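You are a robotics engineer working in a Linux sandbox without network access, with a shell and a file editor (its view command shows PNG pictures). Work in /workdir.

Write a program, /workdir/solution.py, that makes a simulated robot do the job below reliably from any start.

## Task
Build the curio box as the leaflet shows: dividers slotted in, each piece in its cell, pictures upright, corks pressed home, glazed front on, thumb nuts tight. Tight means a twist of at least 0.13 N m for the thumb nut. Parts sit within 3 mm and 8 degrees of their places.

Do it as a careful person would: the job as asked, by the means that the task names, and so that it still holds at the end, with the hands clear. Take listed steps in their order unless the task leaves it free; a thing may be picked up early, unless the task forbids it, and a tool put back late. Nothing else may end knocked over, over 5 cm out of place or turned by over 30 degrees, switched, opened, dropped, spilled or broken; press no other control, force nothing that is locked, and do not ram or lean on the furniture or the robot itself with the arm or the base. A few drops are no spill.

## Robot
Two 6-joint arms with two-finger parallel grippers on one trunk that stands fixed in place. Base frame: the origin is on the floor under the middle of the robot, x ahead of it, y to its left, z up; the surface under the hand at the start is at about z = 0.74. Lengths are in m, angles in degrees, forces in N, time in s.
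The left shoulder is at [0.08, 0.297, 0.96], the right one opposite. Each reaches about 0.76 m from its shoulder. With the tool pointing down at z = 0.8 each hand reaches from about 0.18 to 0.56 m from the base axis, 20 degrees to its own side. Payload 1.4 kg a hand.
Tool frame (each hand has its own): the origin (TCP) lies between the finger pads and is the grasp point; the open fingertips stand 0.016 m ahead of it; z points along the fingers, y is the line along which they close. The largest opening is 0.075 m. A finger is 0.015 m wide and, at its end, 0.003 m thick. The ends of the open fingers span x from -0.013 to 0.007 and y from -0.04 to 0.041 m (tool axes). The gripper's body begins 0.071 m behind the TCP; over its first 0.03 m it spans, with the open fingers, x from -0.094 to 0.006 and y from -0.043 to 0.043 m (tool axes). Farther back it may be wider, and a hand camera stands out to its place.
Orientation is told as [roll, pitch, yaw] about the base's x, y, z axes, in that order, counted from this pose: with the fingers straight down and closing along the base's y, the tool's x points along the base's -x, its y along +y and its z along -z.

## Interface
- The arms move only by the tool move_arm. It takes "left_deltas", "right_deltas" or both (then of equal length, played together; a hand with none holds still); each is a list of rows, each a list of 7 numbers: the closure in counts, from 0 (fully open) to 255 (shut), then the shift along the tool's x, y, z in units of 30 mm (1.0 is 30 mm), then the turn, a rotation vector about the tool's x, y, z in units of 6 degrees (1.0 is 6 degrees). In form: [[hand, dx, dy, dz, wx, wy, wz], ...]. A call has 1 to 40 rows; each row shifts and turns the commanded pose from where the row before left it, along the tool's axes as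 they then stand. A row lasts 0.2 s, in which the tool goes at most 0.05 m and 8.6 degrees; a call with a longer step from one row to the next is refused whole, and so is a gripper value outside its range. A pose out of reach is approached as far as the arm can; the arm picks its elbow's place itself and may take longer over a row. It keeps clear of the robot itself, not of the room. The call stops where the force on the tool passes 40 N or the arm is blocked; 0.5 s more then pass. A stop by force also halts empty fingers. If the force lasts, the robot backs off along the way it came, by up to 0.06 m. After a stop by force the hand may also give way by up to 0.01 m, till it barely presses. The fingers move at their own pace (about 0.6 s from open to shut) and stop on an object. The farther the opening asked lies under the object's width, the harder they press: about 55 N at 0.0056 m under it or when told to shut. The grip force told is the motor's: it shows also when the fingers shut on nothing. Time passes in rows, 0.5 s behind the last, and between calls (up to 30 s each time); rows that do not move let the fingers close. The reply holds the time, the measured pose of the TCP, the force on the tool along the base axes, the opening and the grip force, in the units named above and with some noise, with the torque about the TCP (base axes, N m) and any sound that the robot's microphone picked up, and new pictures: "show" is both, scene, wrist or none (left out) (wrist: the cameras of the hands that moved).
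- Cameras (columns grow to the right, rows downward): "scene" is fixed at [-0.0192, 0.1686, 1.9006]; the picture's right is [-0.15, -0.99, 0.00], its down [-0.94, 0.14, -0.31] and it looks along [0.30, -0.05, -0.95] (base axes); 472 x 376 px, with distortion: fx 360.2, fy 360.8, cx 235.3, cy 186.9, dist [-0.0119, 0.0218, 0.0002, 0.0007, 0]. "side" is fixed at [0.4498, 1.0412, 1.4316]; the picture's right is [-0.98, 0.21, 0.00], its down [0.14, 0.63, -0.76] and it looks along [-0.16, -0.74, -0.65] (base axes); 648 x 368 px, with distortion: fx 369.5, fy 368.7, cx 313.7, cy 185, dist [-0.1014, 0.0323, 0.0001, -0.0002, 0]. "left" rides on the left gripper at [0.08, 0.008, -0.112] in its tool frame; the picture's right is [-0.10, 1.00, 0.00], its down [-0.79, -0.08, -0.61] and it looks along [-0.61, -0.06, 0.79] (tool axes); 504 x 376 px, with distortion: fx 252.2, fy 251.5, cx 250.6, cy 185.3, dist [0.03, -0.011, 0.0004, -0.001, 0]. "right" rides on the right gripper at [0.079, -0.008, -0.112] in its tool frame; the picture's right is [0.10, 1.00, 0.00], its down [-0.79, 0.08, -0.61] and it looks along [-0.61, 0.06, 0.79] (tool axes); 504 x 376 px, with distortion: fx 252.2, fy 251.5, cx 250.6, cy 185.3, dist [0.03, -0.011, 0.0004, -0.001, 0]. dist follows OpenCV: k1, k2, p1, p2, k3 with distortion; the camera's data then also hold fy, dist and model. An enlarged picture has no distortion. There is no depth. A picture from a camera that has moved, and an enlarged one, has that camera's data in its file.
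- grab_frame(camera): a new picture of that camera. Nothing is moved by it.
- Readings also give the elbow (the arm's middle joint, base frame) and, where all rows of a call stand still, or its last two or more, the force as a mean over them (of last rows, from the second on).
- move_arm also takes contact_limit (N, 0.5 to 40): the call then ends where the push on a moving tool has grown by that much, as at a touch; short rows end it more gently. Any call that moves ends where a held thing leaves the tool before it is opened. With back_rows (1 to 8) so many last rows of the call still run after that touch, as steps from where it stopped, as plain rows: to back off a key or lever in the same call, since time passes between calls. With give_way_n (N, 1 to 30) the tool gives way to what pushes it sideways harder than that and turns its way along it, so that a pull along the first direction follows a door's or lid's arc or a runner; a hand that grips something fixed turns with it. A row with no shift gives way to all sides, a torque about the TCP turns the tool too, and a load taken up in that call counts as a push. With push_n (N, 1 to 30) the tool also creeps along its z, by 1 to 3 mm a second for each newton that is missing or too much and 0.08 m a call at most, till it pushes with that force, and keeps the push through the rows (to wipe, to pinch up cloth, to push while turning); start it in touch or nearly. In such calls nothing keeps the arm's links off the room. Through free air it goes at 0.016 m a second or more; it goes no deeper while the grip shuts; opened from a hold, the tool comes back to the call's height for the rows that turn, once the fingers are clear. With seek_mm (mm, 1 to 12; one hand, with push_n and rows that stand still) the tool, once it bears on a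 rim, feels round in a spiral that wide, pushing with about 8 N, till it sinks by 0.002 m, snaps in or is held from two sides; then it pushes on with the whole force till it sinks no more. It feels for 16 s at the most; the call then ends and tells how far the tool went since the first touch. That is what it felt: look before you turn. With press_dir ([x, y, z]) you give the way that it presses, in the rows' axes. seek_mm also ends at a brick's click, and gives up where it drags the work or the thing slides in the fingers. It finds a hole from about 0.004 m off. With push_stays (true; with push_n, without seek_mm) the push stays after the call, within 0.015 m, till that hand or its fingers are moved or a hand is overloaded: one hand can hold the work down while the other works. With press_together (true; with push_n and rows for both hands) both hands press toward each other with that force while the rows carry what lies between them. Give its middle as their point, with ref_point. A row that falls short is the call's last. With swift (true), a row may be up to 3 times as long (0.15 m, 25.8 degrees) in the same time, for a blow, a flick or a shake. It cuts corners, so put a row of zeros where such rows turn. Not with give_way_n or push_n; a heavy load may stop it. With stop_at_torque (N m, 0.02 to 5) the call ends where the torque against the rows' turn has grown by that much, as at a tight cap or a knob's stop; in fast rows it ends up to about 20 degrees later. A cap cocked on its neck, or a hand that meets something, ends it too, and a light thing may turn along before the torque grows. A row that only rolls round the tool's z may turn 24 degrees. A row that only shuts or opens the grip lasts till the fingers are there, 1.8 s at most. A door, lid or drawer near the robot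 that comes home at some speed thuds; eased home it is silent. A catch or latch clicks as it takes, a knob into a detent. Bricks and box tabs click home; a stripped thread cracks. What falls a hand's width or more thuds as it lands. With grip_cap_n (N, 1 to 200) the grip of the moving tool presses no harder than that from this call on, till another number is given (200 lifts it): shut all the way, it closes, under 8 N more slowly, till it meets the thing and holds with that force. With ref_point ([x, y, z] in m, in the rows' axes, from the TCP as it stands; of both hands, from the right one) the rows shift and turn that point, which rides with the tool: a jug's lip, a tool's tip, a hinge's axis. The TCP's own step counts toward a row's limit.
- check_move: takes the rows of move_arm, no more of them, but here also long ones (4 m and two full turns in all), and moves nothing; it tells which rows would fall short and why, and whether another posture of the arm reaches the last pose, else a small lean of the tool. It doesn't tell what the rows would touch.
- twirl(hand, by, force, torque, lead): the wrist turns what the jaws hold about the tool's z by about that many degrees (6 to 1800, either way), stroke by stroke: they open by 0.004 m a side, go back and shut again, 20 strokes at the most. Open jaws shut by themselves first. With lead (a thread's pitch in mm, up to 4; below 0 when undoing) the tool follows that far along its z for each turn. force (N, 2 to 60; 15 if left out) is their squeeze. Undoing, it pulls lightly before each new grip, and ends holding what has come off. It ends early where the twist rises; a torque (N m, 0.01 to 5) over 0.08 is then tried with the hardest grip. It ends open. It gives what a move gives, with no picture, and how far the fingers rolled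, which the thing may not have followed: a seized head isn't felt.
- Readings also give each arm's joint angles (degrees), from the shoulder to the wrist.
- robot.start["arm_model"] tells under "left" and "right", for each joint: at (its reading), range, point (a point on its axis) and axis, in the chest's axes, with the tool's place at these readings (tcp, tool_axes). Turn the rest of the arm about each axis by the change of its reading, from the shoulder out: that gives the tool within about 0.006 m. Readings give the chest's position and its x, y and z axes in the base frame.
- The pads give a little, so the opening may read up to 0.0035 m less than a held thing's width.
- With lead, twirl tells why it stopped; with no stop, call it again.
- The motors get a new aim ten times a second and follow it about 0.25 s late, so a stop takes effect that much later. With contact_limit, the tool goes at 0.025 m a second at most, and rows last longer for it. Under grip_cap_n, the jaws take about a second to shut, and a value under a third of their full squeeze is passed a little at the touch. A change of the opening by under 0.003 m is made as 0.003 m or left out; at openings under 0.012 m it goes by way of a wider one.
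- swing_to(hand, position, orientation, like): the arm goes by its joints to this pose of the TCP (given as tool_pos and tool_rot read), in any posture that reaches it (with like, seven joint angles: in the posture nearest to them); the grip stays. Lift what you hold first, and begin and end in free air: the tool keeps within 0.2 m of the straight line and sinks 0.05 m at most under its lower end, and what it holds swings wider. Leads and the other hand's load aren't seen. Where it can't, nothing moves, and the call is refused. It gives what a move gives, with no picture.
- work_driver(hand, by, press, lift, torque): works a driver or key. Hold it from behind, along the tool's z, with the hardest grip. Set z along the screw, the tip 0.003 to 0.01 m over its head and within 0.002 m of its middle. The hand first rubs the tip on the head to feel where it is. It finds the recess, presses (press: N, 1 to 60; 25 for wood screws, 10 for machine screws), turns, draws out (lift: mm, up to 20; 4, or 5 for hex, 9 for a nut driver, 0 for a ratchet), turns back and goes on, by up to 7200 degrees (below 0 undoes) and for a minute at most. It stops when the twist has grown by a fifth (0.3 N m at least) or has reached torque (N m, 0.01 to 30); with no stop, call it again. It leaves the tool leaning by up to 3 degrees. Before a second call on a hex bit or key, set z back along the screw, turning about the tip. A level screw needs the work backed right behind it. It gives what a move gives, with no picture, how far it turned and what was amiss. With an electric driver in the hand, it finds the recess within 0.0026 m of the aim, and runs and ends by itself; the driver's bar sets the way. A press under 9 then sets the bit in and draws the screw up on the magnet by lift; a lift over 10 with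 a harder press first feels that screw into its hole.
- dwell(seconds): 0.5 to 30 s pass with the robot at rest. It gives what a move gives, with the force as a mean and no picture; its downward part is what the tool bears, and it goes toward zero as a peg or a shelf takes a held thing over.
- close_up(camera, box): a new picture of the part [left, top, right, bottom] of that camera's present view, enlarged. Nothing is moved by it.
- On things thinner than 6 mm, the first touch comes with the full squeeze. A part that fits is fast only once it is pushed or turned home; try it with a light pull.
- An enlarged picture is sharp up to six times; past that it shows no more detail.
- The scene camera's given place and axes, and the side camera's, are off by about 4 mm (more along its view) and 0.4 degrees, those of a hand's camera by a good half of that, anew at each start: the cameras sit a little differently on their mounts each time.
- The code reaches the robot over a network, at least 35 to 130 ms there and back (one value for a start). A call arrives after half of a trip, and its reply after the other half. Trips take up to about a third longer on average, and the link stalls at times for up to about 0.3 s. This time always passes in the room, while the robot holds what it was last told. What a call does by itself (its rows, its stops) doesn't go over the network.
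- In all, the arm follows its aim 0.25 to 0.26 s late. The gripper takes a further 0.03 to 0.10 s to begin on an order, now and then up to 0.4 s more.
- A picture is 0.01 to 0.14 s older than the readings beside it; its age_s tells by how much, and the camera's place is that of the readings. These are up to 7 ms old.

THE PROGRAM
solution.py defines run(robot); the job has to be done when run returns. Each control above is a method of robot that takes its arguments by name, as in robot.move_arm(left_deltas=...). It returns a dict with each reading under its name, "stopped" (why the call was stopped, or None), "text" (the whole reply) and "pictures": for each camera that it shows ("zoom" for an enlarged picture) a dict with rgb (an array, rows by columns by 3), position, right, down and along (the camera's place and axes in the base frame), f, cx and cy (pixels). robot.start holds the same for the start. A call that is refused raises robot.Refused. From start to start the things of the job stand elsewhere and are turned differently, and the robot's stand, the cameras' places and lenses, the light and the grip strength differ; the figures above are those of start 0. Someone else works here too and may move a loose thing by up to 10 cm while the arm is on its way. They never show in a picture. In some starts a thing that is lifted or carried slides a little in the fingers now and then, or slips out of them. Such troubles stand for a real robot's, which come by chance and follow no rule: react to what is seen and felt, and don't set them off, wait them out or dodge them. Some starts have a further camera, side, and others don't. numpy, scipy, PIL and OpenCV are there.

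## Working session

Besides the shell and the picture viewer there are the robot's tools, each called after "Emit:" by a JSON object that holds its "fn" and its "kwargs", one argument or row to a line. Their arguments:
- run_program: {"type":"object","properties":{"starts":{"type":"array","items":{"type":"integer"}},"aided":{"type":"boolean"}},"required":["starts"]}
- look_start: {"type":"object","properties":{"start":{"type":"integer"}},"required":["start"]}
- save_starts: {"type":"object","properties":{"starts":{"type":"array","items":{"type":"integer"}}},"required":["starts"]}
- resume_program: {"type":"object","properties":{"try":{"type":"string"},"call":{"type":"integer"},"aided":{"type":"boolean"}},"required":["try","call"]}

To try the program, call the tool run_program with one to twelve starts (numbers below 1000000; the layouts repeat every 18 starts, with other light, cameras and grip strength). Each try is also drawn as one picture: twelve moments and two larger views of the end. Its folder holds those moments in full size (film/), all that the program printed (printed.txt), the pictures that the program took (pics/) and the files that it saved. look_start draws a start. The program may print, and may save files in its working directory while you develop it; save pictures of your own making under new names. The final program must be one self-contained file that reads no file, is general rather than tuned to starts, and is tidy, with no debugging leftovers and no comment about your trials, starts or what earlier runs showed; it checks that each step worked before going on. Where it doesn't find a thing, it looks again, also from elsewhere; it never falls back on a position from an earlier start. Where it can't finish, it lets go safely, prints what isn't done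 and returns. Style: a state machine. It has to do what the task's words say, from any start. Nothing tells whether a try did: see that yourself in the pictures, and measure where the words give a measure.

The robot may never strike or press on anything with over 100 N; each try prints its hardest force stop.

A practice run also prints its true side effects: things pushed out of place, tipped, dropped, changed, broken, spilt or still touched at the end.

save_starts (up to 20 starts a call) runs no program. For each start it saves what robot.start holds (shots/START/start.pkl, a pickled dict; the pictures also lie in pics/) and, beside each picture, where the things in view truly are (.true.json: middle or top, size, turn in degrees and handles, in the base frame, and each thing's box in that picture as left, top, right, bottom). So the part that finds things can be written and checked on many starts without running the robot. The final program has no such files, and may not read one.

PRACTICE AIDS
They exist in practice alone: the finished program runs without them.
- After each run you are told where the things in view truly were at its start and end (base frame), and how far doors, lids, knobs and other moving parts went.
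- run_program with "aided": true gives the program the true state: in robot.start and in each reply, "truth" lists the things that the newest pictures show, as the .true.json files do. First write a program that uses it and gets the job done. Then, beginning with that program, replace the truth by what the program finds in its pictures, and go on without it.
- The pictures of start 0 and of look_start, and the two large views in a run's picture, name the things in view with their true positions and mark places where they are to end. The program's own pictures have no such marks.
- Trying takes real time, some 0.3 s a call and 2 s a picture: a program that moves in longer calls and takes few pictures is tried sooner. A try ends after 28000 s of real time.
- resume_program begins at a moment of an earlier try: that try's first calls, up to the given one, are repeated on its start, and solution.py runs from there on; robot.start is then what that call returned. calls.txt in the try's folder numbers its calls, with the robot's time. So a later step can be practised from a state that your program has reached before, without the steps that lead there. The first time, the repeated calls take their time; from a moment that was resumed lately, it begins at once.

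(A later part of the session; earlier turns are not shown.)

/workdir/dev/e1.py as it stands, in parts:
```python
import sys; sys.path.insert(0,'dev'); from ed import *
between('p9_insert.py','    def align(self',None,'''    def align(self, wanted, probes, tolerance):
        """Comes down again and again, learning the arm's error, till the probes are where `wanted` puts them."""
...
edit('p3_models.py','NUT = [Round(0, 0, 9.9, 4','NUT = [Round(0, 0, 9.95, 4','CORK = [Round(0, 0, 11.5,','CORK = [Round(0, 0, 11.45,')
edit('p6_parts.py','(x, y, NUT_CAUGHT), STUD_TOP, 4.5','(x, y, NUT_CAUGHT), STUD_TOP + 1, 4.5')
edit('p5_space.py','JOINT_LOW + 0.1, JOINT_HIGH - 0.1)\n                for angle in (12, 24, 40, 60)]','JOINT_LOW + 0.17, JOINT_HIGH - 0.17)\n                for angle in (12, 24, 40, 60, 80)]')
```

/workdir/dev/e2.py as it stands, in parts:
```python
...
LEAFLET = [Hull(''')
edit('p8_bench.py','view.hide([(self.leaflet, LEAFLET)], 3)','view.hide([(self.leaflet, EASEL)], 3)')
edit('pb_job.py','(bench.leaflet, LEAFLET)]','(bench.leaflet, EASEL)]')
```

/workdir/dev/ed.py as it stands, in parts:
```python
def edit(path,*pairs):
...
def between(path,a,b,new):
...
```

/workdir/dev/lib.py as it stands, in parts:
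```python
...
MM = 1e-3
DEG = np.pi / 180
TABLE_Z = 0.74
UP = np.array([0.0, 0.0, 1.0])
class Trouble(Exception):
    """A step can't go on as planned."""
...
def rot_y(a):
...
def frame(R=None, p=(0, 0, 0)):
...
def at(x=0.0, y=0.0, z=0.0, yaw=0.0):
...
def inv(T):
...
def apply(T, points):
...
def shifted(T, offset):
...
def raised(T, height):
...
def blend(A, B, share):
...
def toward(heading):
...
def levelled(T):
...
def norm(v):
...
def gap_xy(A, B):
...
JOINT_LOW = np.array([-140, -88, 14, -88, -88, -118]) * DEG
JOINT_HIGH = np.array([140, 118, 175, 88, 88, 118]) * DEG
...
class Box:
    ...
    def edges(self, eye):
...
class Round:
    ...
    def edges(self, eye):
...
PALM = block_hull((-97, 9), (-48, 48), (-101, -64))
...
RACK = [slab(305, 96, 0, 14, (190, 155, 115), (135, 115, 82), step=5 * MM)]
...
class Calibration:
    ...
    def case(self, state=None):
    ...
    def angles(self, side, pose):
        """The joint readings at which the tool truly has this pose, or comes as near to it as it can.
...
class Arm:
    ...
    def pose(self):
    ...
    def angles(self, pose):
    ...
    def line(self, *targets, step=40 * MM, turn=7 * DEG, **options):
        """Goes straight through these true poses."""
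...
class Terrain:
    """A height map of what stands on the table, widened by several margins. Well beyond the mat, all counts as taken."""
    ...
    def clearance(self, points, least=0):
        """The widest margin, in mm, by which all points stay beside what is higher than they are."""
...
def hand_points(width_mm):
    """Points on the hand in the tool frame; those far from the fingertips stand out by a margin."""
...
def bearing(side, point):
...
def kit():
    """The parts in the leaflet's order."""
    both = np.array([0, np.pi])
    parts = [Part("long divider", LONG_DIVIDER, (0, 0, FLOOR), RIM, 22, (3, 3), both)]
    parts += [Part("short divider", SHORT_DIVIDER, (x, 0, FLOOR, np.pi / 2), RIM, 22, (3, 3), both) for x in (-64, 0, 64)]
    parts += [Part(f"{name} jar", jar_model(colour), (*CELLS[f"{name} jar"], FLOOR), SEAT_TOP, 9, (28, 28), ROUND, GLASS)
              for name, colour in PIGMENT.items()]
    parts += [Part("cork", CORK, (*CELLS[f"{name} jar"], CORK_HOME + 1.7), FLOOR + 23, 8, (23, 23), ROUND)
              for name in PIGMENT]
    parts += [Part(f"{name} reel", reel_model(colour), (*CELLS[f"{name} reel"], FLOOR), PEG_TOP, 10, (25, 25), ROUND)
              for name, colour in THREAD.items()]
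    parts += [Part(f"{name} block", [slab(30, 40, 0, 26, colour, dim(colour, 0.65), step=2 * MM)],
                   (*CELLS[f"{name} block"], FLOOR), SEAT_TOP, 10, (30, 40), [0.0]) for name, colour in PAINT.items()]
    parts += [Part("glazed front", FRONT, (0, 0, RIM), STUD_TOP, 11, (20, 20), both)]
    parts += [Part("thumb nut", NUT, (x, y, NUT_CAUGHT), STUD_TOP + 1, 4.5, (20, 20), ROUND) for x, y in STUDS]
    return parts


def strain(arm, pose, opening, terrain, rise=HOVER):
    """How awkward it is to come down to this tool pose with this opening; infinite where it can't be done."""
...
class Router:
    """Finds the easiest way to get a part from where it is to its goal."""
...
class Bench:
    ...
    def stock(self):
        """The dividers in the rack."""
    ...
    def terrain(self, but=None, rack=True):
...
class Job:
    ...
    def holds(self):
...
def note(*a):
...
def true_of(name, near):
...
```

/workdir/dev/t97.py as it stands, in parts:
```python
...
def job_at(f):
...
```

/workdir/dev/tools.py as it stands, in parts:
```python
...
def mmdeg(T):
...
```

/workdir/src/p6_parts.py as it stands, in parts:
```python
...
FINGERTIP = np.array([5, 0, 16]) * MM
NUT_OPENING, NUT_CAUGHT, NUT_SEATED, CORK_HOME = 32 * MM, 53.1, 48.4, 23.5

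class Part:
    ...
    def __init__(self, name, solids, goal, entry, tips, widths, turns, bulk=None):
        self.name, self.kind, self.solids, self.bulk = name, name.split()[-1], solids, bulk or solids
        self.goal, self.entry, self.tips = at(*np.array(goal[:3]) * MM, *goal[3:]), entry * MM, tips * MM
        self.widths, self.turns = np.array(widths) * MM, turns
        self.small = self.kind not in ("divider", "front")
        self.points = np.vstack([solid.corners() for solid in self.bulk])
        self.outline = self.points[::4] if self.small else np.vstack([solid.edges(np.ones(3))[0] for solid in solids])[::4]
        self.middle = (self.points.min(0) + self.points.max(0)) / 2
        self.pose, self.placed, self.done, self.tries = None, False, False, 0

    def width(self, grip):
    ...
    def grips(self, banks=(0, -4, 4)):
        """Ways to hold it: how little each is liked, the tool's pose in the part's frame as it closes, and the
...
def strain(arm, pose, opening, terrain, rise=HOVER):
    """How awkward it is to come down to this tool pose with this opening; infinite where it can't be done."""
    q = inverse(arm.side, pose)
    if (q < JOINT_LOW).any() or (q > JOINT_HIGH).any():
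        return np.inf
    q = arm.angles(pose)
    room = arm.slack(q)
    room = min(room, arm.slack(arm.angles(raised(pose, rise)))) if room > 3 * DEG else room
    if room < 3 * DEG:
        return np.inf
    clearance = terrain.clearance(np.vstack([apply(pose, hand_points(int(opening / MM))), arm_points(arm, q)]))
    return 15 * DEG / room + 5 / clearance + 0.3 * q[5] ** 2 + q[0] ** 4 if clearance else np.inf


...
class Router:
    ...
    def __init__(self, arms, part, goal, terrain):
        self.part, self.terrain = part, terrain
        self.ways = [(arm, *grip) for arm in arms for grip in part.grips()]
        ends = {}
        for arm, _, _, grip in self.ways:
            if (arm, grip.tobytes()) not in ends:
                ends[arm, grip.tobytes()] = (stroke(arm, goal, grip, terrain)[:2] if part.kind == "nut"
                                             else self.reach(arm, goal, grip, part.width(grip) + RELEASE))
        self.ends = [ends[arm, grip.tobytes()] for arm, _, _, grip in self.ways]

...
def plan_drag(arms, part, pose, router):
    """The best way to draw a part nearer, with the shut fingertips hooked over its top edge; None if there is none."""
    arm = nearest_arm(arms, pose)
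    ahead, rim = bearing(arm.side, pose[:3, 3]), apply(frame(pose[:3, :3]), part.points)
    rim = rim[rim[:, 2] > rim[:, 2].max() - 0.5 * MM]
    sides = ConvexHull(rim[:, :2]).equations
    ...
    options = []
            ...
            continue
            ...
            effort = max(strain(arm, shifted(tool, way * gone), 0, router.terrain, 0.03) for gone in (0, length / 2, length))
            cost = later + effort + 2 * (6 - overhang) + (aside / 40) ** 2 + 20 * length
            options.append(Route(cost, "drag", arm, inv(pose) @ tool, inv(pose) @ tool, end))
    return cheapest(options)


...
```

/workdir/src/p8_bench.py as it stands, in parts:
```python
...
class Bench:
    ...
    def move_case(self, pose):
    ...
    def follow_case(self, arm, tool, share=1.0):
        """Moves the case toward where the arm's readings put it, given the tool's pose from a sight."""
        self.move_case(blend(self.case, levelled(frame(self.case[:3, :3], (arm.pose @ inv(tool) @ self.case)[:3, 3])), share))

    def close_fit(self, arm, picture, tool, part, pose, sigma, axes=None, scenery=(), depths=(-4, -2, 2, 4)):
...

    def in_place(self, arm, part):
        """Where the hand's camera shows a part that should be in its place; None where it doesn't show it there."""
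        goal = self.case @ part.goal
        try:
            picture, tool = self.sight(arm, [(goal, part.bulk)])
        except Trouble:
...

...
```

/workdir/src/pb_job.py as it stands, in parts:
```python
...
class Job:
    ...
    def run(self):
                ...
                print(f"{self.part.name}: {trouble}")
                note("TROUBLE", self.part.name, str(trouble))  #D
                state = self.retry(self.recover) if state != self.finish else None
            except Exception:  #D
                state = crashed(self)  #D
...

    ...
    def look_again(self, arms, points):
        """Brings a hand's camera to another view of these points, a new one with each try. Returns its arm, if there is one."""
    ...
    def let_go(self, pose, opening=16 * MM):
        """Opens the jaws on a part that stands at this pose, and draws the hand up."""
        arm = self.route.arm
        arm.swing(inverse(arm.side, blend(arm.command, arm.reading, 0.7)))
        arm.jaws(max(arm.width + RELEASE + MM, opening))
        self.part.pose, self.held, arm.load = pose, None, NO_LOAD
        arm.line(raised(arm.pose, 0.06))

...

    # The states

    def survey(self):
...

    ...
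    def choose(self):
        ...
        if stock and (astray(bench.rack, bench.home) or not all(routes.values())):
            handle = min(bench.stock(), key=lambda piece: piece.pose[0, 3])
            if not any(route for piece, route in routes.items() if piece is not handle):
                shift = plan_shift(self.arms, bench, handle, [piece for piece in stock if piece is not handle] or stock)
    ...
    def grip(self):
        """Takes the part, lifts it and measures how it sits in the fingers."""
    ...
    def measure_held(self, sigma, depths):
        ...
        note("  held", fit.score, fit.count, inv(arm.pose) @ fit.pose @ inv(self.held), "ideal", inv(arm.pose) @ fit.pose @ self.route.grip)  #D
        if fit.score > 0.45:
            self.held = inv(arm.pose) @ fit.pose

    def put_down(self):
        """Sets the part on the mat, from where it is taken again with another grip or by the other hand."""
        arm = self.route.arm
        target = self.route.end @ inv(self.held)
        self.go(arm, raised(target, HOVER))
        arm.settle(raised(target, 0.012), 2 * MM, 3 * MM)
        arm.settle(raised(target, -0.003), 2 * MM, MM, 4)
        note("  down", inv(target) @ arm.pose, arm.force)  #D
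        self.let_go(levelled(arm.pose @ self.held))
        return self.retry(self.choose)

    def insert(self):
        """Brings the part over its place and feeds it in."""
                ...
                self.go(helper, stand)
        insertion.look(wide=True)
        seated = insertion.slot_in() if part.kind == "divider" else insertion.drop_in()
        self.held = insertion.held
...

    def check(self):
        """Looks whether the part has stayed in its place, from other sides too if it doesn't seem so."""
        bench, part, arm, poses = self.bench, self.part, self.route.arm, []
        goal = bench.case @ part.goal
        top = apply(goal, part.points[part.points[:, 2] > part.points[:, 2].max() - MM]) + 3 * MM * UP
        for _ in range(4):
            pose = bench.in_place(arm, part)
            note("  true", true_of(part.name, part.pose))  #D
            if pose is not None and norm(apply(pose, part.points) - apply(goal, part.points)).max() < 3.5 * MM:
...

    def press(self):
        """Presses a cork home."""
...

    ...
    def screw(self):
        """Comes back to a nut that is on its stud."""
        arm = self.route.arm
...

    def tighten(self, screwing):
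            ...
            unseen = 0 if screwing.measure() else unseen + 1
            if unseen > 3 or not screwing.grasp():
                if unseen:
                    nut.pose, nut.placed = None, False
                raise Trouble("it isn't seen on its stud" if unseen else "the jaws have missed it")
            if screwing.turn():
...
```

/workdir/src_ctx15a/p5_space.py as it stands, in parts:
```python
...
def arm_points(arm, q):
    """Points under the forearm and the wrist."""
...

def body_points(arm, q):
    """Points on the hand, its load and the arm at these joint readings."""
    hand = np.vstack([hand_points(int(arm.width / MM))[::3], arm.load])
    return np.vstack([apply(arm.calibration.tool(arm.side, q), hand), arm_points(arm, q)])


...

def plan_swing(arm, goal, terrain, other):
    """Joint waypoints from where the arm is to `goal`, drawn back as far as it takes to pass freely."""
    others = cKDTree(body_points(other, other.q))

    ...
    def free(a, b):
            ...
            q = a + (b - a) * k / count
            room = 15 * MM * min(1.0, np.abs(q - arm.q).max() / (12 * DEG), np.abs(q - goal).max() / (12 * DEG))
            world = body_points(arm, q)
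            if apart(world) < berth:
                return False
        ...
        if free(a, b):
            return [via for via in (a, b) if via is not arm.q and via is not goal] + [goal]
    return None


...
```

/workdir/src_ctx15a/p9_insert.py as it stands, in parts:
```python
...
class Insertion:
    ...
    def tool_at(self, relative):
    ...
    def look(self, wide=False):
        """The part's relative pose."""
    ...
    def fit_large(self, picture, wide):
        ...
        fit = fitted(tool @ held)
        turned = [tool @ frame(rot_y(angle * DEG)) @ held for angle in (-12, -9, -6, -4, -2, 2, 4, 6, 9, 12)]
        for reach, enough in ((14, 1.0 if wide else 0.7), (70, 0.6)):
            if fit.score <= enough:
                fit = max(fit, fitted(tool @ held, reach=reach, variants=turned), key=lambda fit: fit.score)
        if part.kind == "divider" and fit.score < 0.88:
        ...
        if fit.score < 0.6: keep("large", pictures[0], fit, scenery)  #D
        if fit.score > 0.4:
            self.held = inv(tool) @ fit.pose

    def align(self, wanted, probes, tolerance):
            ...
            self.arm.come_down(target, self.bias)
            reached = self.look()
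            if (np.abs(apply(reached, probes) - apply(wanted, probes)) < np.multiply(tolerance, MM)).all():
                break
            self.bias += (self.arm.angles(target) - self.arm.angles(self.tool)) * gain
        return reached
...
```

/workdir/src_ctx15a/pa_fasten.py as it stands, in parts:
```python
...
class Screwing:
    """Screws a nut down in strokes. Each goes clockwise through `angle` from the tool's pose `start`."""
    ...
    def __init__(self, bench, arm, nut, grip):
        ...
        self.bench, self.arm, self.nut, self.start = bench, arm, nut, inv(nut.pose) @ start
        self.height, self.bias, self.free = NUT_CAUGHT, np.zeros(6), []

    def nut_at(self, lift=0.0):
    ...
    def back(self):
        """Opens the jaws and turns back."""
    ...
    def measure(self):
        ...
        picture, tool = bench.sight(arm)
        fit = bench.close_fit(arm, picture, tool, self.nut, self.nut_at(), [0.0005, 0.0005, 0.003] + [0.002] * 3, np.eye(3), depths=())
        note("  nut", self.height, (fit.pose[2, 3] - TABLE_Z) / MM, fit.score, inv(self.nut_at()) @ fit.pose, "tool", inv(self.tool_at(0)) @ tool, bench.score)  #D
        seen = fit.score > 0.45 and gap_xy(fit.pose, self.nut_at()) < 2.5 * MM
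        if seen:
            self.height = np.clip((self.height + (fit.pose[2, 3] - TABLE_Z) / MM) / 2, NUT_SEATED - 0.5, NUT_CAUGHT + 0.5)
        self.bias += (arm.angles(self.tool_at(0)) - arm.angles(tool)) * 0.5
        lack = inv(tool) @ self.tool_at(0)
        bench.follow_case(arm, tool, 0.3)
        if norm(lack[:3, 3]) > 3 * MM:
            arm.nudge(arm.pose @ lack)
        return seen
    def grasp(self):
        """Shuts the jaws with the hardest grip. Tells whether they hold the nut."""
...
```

```bash
cd /workdir/dev && cat > t105.py <<'EOF'
from t97 import *
for ck in ('0046','0160','0295','0350'):
    job=job_at(f'/workdir/runs/054_start2002/ck/{ck}_choose.pkl'); b=job.bench; arm=job.arms[1]; stock=b.stock(); terrain=b.terrain(rack=False)
    print(ck,[(p.name,p.pose[:2,3]/MM) for p in stock],'rack',mmdeg(inv(b.home)@b.rack),'undone',[(b.case@t.goal)[:2,3]/MM for t in b.parts if t.name=='short divider' and not t.done])
    outline = RACK[0].edges(None)[0] * [1, 1, 0] + 2 * MM * UP
    spare = at(*toward(bearing(arm.side, b.rack[:3, 3])) * 4 * MM); holds={}
    beside={part: Terrain([(b.rack, RACK)] + [(o.pose, o.bulk) for o in stock if o is not part]) for part in stock}
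    for part in stock:
        routers = [Router([arm], part, b.case @ twin.goal, terrain) for twin in b.parts if twin.name == part.name and not twin.done]
        ways = [way for way, *ends in zip(routers[0].ways, *(router.ends for router in routers)) if min(end[0] for end in ends) < np.inf]
        tools = (part.pose @ at(yaw=turn) @ way[2] for way in ways for turn in part.turns)
        holds[part] = [inv(b.rack) @ tool for tool in tools if beside[part].clearance(apply(tool, hand_points(18)), 2)]
        print('  ',part.name,len(ways),len(holds[part]))
    if ck in('0046','0295'):
      for turn in (-48,-40,-32,-24,-12,0,12,24,36,48):
        print(' turn',turn)
        for y in (-45,-15,15,45):
            s=''
            for x in range(-91,8,14):
                rack=shifted(b.home,[x*MM,y*MM,0])@at(yaw=turn*DEG)
                if not terrain.clearance(apply(rack,outline),4): s+=' '+'#'*len(stock); continue
                s+=' '+''.join('o' if all(any(strain(arm, spare @ rack @ at(yaw=t * DEG) @ h, 18 * MM, terrain) < np.inf for h in holds[p]) for t in (-2.5,2.5)) else '.' for p in stock)
            print('   ',f'{y:4d}',s)
EOF
time python3 t105.py
```

```text
0046 [('long divider', array([ 711.6, -166.3])), ('short divider', array([667.8, -91.2])), ('short divider', array([ 687.9, -249.9])), ('short divider', array([ 644.1, -174.9]))] rack [0. 0. 0. 0. 0. 0.] undone [array([518.3, 201.1]), array([520.1, 137.2]), array([522. ,  73.2])]
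   long divider 15 30
   short divider 45 72
   short divider 45 72
   short divider 45 90
 turn -48
     -45  #### #### #### #### #### #### #### ####
     -15  #### #### #### #### #### #### #### ####
      15  #### oooo oooo #### #### #### #### ####
      45  #### #### oooo #### #### #### #### ####
 turn -40
     -45  #### #### #### #### #### #### #### ####
     -15  #### #### #### #### #### o.oo #### ####
      15  #### #### #### #### #### #### o.oo ####
      45  #### #### #### #### #### #### #### o.oo
 turn -32
     -45  #### #### #### oooo #### #### #### ####
     -15  #### #### #### #### #### ..oo ..oo ####
      15  #### oooo #### #### #### o.oo ..oo ..oo
      45  #### oooo #### #### #### #### #### ####
 turn -24
     -45  #### #### #### #### #### ...o ...o ....
     -15  #### #### #### #### #### #### ...o ....
      15  #### #### #### #### ..oo ..oo ...o ...o
      45  #### #### #### #### #### #### #### ####
 turn -12
     -45  #### #### #### #### .... .... .... ....
     -15  #### #### #### #### ...o .... .... ....
      15  #### #### #### #### ...o .... .... ....
      45  #### #### #### #### #### #### #### ####
 turn 0
     -45  #### #### #### .... .... .... .... ....
     -15  #### #### #### .... .... .... .... ....
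      15  #### #### #### .... .... .... .... ....
      45  #### #### #### #### #### #### #### ####
 turn 12
     -45  #### #### #### #### .... .... .... ....
     -15  #### #### #### .... .... .... .... ....
      15  #### #### #### .... .... .... .... ....
      45  #### #### #### #### #### #### #### ####
 turn 24
     -45  #### #### #### #### #### ...o ...o ....
     -15  #### #### #### #### ...o .... .... ....
      15  #### #### #### #### .... .... .... ....
      45  #### #### #### #### #### #### #### ####
 turn 36
     -45  #### #### #### #### #### #### #### .o.o
     -15  #### #### #### #### #### .o.o .o.o ...o
      15  #### #### #### #### #### ...o ...o ...o
      45  #### #### #### #### #### #### #### ####
 turn 48
     -45  #### #### #### #### #### #### #### ####
     -15  #### #### #### #### #### #### #### ####
      15  #### #### #### #### #### oo.o .o.o ####
      45  #### #### #### #### #### #### #### ####
0160 [('short divider', array([704. , -95.6])), ('short divider', array([ 631.7, -238.4])), ('short divider', array([ 637.4, -151.6]))] rack [ -4.8  -9.5   0.    0.    0.  -34.1] undone [array([518.3, 201.1]), array([520.1, 137.2]), array([522. ,  73.2])]
   short divider 33 54
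   short divider 33 54
   short divider 33 66
0295 [('short divider', array([ 630.9, -245.5])), ('short divider', array([ 703.9, -103.2]))] rack [  2.4 -10.8   0.    0.    0.  -34.4] undone [array([520.1, 137.2]), array([522. ,  73.2])]
   short divider 33 54
   short divider 33 54
 turn -48
     -45  ## ## ## ## ## ## ## ##
     -15  ## ## ## ## ## ## ## ##
      15  ## oo oo ## ## ## ## ##
      45  ## ## oo ## ## ## ## ##
 turn -40
     -45  ## ## ## ## ## ## ## ##
     -15  ## ## ## ## ## o. ## ##
      15  ## ## ## ## ## ## o. ##
      45  ## ## ## ## ## ## ## o.
 turn -32
     -45  ## ## ## oo ## ## ## ##
     -15  ## ## ## ## ## o. o. ##
      15  ## oo ## ## ## o. o. o.
      45  ## oo ## ## ## ## ## ##
 turn -24
     -45  ## ## ## ## ## .. .. ..
     -15  ## ## ## ## ## ## .. ..
      15  ## ## ## ## o. o. .. ..
      45  ## ## ## ## ## ## ## ##
 turn -12
     -45  ## ## ## ## .. .. .. ..
     -15  ## ## ## ## .. .. .. ..
      15  ## ## ## ## .. .. .. ..
      45  ## ## ## ## ## ## ## ##
 turn 0
     -45  ## ## ## .. .. .. .. ..
     -15  ## ## ## .. .. .. .. ..
      15  ## ## ## .. .. .. .. ..
      45  ## ## ## ## ## ## ## ##
 turn 12
     -45  ## ## ## ## .. .. .. ..
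     -15  ## ## ## .. .. .. .. ..
      15  ## ## ## .. .. .. .. ..
      45  ## ## ## ## ## ## ## ##
 turn 24
     -45  ## ## ## ## ## .. .. ..
     -15  ## ## ## ## .. .. .. ..
      15  ## ## ## ## .. .. .. ..
      45  ## ## ## ## ## ## ## ##
 turn 36
     -45  ## ## ## ## ## ## ## .o
     -15  ## ## ## ## ## .o .o ..
      15  ## ## ## ## ## .. .. ..
      45  ## ## ## ## ## ## ## ##
 turn 48
     -45  ## ## ## ## ## ## ## ##
     -15  ## ## ## ## ## ## ## ##
      15  ## ## ## ## ## .o .o ##
      45  ## ## ## ## ## ## ## ##
0350 [('short divider', array([ 704.6, -104.9]))] rack [  4.4 -10.2   0.    0.    0.  -34.2] undone [array([522. ,  73.2])]
   short divider 33 66
real	0m3.611s
user	0m3.704s
sys	0m0.084s
```

View /workdir/runs/054_start2002/film/11_425s.png

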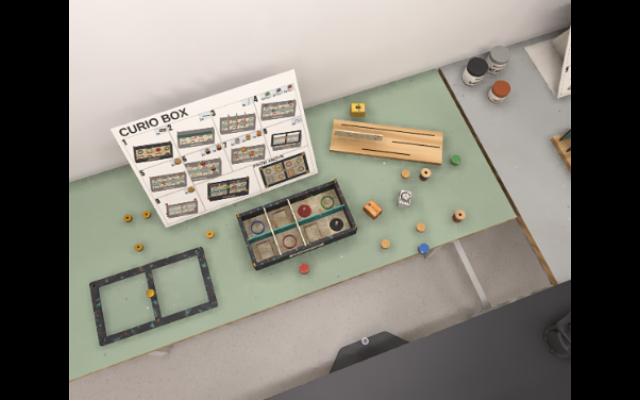

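```bash
cd /workdir && cp -r src dev/src_ctx16a && python3 - <<'EOF'
import sys; sys.path.insert(0,'dev')
from ed import *
# swing planning with a drooping load
edit('p5_space.py',
'''def body_points(arm, q):
    """Points on the hand, its load and the arm at these joint readings."""
    hand = np.vstack([hand_points(int(arm.width / MM))[::3], arm.load])
    return np.vstack([apply(arm.calibration.tool(arm.side, q), hand), arm_points(arm, q)])
''','''def body_points(arm, q, droop=0.0):
    """Points on the hand, its load and the arm at these joint readings. The load hangs from the grip with this slope."""
    tool = arm.calibration.tool(arm.side, q)
    load = apply(tool, arm.load)
    load[:, 2] -= droop * norm(load[:, :2] - tool[:2, 3])
    return np.vstack([apply(tool, hand_points(int(arm.width / MM))[::3]), load, arm_points(arm, q)])
''',
'''def plan_swing(arm, goal, terrain, other):
    """Joint waypoints from where the arm is to `goal`, drawn back as far as it takes to pass freely."""
''','''def plan_swing(arm, goal, terrain, other, droop=0.5):
    """Joint waypoints from where the arm is to `goal`, drawn back as far as it takes to pass freely.
    Where there is room, they allow for a load that tips in the fingers."""
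''',
'''            room = 15 * MM * min(1.0, np.abs(q - arm.q).max() / (12 * DEG), np.abs(q - goal).max() / (12 * DEG))
            world = body_points(arm, q)
''','''            away = min(np.abs(q - arm.q).max(), np.abs(q - goal).max())
            room, world = 15 * MM * min(1.0, away / (12 * DEG)), body_points(arm, q, droop * min(1.0, away / (20 * DEG)))
''',
'''            return [via for via in (a, b) if via is not arm.q and via is not goal] + [goal]
    return None
''','''            return [via for via in (a, b) if via is not arm.q and via is not goal] + [goal]
    return plan_swing(arm, goal, terrain, other, droop - 0.25) if droop and len(arm.load) else None
''')
# base plate, failed ways
edit('p6_parts.py',
'''    if (q < JOINT_LOW).any() or (q > JOINT_HIGH).any():
        return np.inf
    q = arm.angles(pose)
''','''    if (q < JOINT_LOW).any() or (q > JOINT_HIGH).any() or (apply(pose, PALM_EDGES) < PLATE_CORNER).all(1).any():
        return np.inf
    q = arm.angles(pose)
''',
'''NUT_OPENING, NUT_CAUGHT''','''PALM_EDGES, PLATE_CORNER = PALM.edges()[0], np.array([0.184, np.inf, TABLE_Z + 0.13])
NUT_OPENING, NUT_CAUGHT''',
'''        self.pose, self.placed, self.done, self.tries = None, False, False, 0
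''','''        self.pose, self.placed, self.done, self.tries, self.failed = None, False, False, 0, []

    def dislike(self, arm, grip):
        """What speaks against holding it like this, after the routes that have failed."""
        return sum(0.7 + 1.5 * (abs(route.grip[2, 2] - grip[2, 2]) < 0.01) for route in self.failed if route.arm is arm)
''',
'''        self.ways = [(arm, *grip) for arm in arms for grip in part.grips()]
''','''        self.ways = [(arm, cost + part.dislike(arm, grip), touch, grip) for arm in arms for cost, touch, grip in part.grips()]
''',
'''(aside / 40) ** 2 + 20 * length
''','''(aside / 40) ** 2 + 20 * length + part.dislike(arm, tool)
''')
edit('p8_bench.py',
'''        self.move_case(blend(self.case, levelled(frame(self.case[:3, :3], (arm.pose @ inv(tool) @ self.case)[:3, 3])), share))
''','''        self.move_case(blend(self.case, levelled(arm.pose @ inv(tool) @ self.case), share))
''',
'''    def in_place(self, arm, part):
        """Where the hand's camera shows a part that should be in its place; None where it doesn't show it there."""
        goal = self.case @ part.goal
''','''    def in_place(self, arm, part, goal):
        """Where the hand's camera shows a part that should be at this pose in the case; None where it doesn't show it there."""
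''')
edit('p9_insert.py',
'''        turned = [tool @ frame(rot_y(angle * DEG)) @ held for angle in (-12, -9, -6, -4, -2, 2, 4, 6, 9, 12)]
        for reach, enough in ((14, 1.0 if wide else 0.7), (70, 0.6)):
            if fit.score <= enough:
                fit = max''','''        for reach, angles, enough in ((14, range(-12, 13, 2), 1.0 if wide else 0.7), (70, range(-48, 49, 3), 0.6)):
            if fit.score <= enough:
                turned = [tool @ frame(rot_y(angle * DEG)) @ held for angle in angles if angle]
                fit = max''',
'''        if fit.score > 0.4:
            self.held = inv(tool) @ fit.pose
''','''        if fit.score > 0.45:
            self.held = inv(tool) @ fit.pose

    def straighten(self):
        """Measures the part in the fingers. A divider that has tipped in them is set on the rim, which turns it back."""
        held, slope = self.held, self.look(wide=True)[2, 0]
        if self.part.kind == "divider" and abs(slope) > 0.13:
            self.held, hover = held, self.arm.aim
            rest = self.tool_at(at(-np.sign(slope) * 0.025, 0.008, self.depth))
            self.arm.line(raised(hover, 0.04), raised(rest, 0.08))
            self.arm.line(rest, step=8 * MM, pause=2)
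            self.arm.line(raised(rest, 0.04), hover, pause=2)
            self.look(wide=True)
''',
'''            reached = self.look()
            if (np.abs''','''            reached = self.look()
            if norm((self.tool - target)[:3, 3]) > 0.03:
                raise Trouble("the hand is held back")
            if (np.abs''')
edit('pa_fasten.py',
'''        self.height, self.bias, self.free = NUT_CAUGHT, np.zeros(6), []
''','''        self.height, self.bias, self.free = (nut.pose[2, 3] - TABLE_Z) / MM, np.zeros(6), []
''',
'''self.nut_at(), [0.0005, 0.0005, 0.003] + [0.002] * 3, np.eye(3), depths=())
''','''self.nut_at(), [0.003] * 3 + [0.002] * 3, np.eye(3))
''',
'''        seen = fit.score > 0.45 and gap_xy(fit.pose, self.nut_at()) < 2.5 * MM
        if seen:
''','''        seen = fit.score > 0.45 and gap_xy(fit.pose, self.nut_at()) < 8 * MM
        if seen:
            tool = shifted(tool, (self.nut_at() - fit.pose)[:3, 3] * [1, 1, 0])
''',
'''        bench.follow_case(arm, tool, 0.3)
''','''        bench.follow_case(arm, tool, 0.3)
        self.nut.pose = self.nut_at()
''')
edit('pb_job.py',
'''                note("TROUBLE", self.part.name, str(trouble))  #D
''','''                note("TROUBLE", self.part.name, str(trouble))  #D
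                self.part.failed += [self.route] * (state in (self.approach, self.drag, self.grip, self.put_down, self.insert))
''',
'''            handle = min(bench.stock(), key=lambda piece: piece.pose[0, 3])
''','''            handle = min(bench.stock(), key=lambda piece: piece.pose[0, 3] + abs((inv(bench.rack) @ piece.pose)[0, 3]))
''',
'''        insertion.look(wide=True)
''','''        insertion.straighten()
''',
'''        arm = self.route.arm
        screwing = Screwing(self.bench, arm, self.part, self.route.grip)
''','''        arm = self.route.arm
        self.inspect(self.part.pose)
        screwing = Screwing(self.bench, arm, self.part, self.route.grip)
''',
'''        """Comes back to a nut that is on its stud."""''','''        """Comes back to a nut that should be on its stud."""''',
'''            if unseen > 3 or not screwing.grasp():
                if unseen:
                    nut.pose, nut.placed = None, False
                raise''','''            if unseen > 3 or not screwing.grasp():
                raise''',
'''    # The states
''','''    def inspect(self, goal, arm=None):
        """Makes sure that the part has this pose in the case. Looks from where this arm is, and from other sides if need be."""
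        part, poses = self.part, []
        top = apply(goal, part.points[part.points[:, 2] > part.points[:, 2].max() - MM]) + 3 * MM * UP
        for _ in range(4):
            arm = arm or self.look_again(self.arms, top)
            pose = arm and self.bench.in_place(arm, part, goal)
            note("  true", true_of(part.name, part.pose))  #D
            if pose is not None and norm(apply(pose, part.points) - apply(goal, part.points)).max() < 3.5 * MM:
                return
            poses += [pose] * (pose is not None)
            part.tries, arm = part.tries + 1, None
            if len(poses) == 2:
                break
        part.pose, part.placed = poses[-1] if poses else None, False
        raise Trouble("it isn't in its place")

    # The states
''')
between('pb_job.py','    def check(self):','    def press(self):','''    def check(self):
        """Looks whether the part has stayed in its place."""
        part = self.part
        self.inspect(self.bench.case @ part.goal, self.route.arm)
        part.pose, part.placed, part.done = self.bench.case @ part.goal, True, part.kind != "cork"
        return self.choose

''')
EOF
bash dev/build.sh; cat dev/ed.py; sed -n '/def inspect/,/def survey/p' src/pb_job.py; sed -n '/def check/,/def press/p' src/pb_job.py; grep -n -A14 "def edges" src/p2_vision.py | sed -n 16,60p
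```

```text
def edit(path,*pairs):
    path='/workdir/src/'+path if not path.startswith('/') else path
    s=open(path).read()
    for a,b in zip(pairs[::2],pairs[1::2]):
        assert s.count(a)==1,(path,a,s.count(a))
        s=s.replace(a,b)
    open(path,'w').write(s)
def between(path,a,b,new):
    path='/workdir/src/'+path
    s=open(path).read(); assert s.count(a)==1,(a,s.count(a)); i=s.index(a); j=s.index(b,i+1) if b else len(s)
    open(path,'w').write(s[:i]+new+s[j:])
    def inspect(self, goal, arm=None):
        """Makes sure that the part has this pose in the case. Looks from where this arm is, and from other sides if need be."""
        part, poses = self.part, []
        top = apply(goal, part.points[part.points[:, 2] > part.points[:, 2].max() - MM]) + 3 * MM * UP
        for _ in range(4):
            arm = arm or self.look_again(self.arms, top)
            pose = arm and self.bench.in_place(arm, part, goal)
            note("  true", true_of(part.name, part.pose))  #D
            if pose is not None and norm(apply(pose, part.points) - apply(goal, part.points)).max() < 3.5 * MM:
                return
            poses += [pose] * (pose is not None)
            part.tries, arm = part.tries + 1, None
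            if len(poses) == 2:
                break
        part.pose, part.placed = poses[-1] if poses else None, False
        raise Trouble("it isn't in its place")

    # The states

    def survey(self):
    def check(self):
        """Looks whether the part has stayed in its place."""
        part = self.part
        self.inspect(self.bench.case @ part.goal, self.route.arm)
        part.pose, part.placed, part.done = self.bench.case @ part.goal, True, part.kind != "cork"
        return self.choose

    def press(self):
--
70:    def edges(self, eye):
71-        angle = np.arange(self.count) * 2 * np.pi / max(self.count, 1)
72-        out = np.c_[np.cos(angle), np.sin(angle), 0 * angle]
73-        rims = [(self.radius, self.z1)] + [(self.bore, self.z1)] * bool(self.bore)
74-        if self.z1 - self.z0 > 0.8 * MM:
75-            rims += [(self.foot, self.z0)] + [(self.bore, self.z0)] * bool(self.bore)
76-        points = [out * r + [*self.centre, z] for r, z in rims]
77-        ways = [np.cross(UP, out)] * len(rims)
78-        if self.z1 - self.z0 > 7 * MM and self.count:
79-            e = eye[:2] - self.centre
80-            spread = np.arccos(min(1.0, self.radius / norm(e)))
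81-            share = (np.arange(8)[:, None] + 0.5) / 8
82-            for a in np.arctan2(e[1], e[0]) + np.array([spread, -spread]):
83-                low, high = (np.array([*(self.centre + r * np.array([np.cos(a), np.sin(a)])), z])
84-                             for r, z in ((self.foot, self.z0), (self.radius, self.z1)))
--
111:    def edges(self, eye=None):
112-        points, ways = [], []
113-        for a, b in (self.points[[i, i | bit]] for i in range(8) for bit in (1, 2, 4) if not i & bit):
114-            count = int(norm(b - a) / self.step) + 1
115-            points.append(a + (b - a) * (np.arange(count)[:, None] + 0.5) / count)
116-            ways.append(np.tile(unit(b - a), (count, 1)))
117-        return np.vstack(points), np.vstack(ways)
118-
119-    def corners(self):
120-        return self.points
121-
122-
123-class Posed:
124-    """A solid that is moved to another pose."""
125-
--
132:    def edges(self, eye):
133-        points, ways = self.solid.edges(apply(inv(self.pose), eye))
134-        return apply(self.pose, points), ways @ self.pose[:3, :3].T
135-
136-    def corners(self):
137-        return apply(self.pose, self.solid.corners())
138-
139-
140-class Picture:
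141-    """An undistorted picture with its camera's pose."""
142-
143-    def __init__(self, data):
```

```bash
cd /workdir && ls && wc -l src/*.py && cat dev/config.json && cat dev/build.sh && ls runs | tail -15
```

```text
__pycache__
dev
exp
mont.py
pics
runs
shots
solution.py
src
src_ctx10
src_ctx13a
src_ctx14a
src_ctx14b
src_ctx15a
src_ctx9
start0
v
   191 src/p1_geometry.py
   326 src/p2_vision.py
   113 src/p3_models.py
   257 src/p4_arm.py
   132 src/p5_space.py
   250 src/p6_parts.py
   186 src/p7_survey.py
   318 src/p8_bench.py
   197 src/p9_insert.py
    95 src/pa_fasten.py
   480 src/pb_job.py
  2545 total
{"max": 120}
#!/bin/bash
cd /workdir; cat src/p*.py dev/hooks.py > dev/lib.py
cat dev/lib.py "$@" > solution.py
python3 -m py_compile solution.py
052_start58
053_start73
054_start1998
054_start1999
054_start2000
054_start2001
054_start2002
054_start2003
054_start2004
054_start2005
054_start2007
054_start2010
054_start2014
054_start2015
055_start6
```

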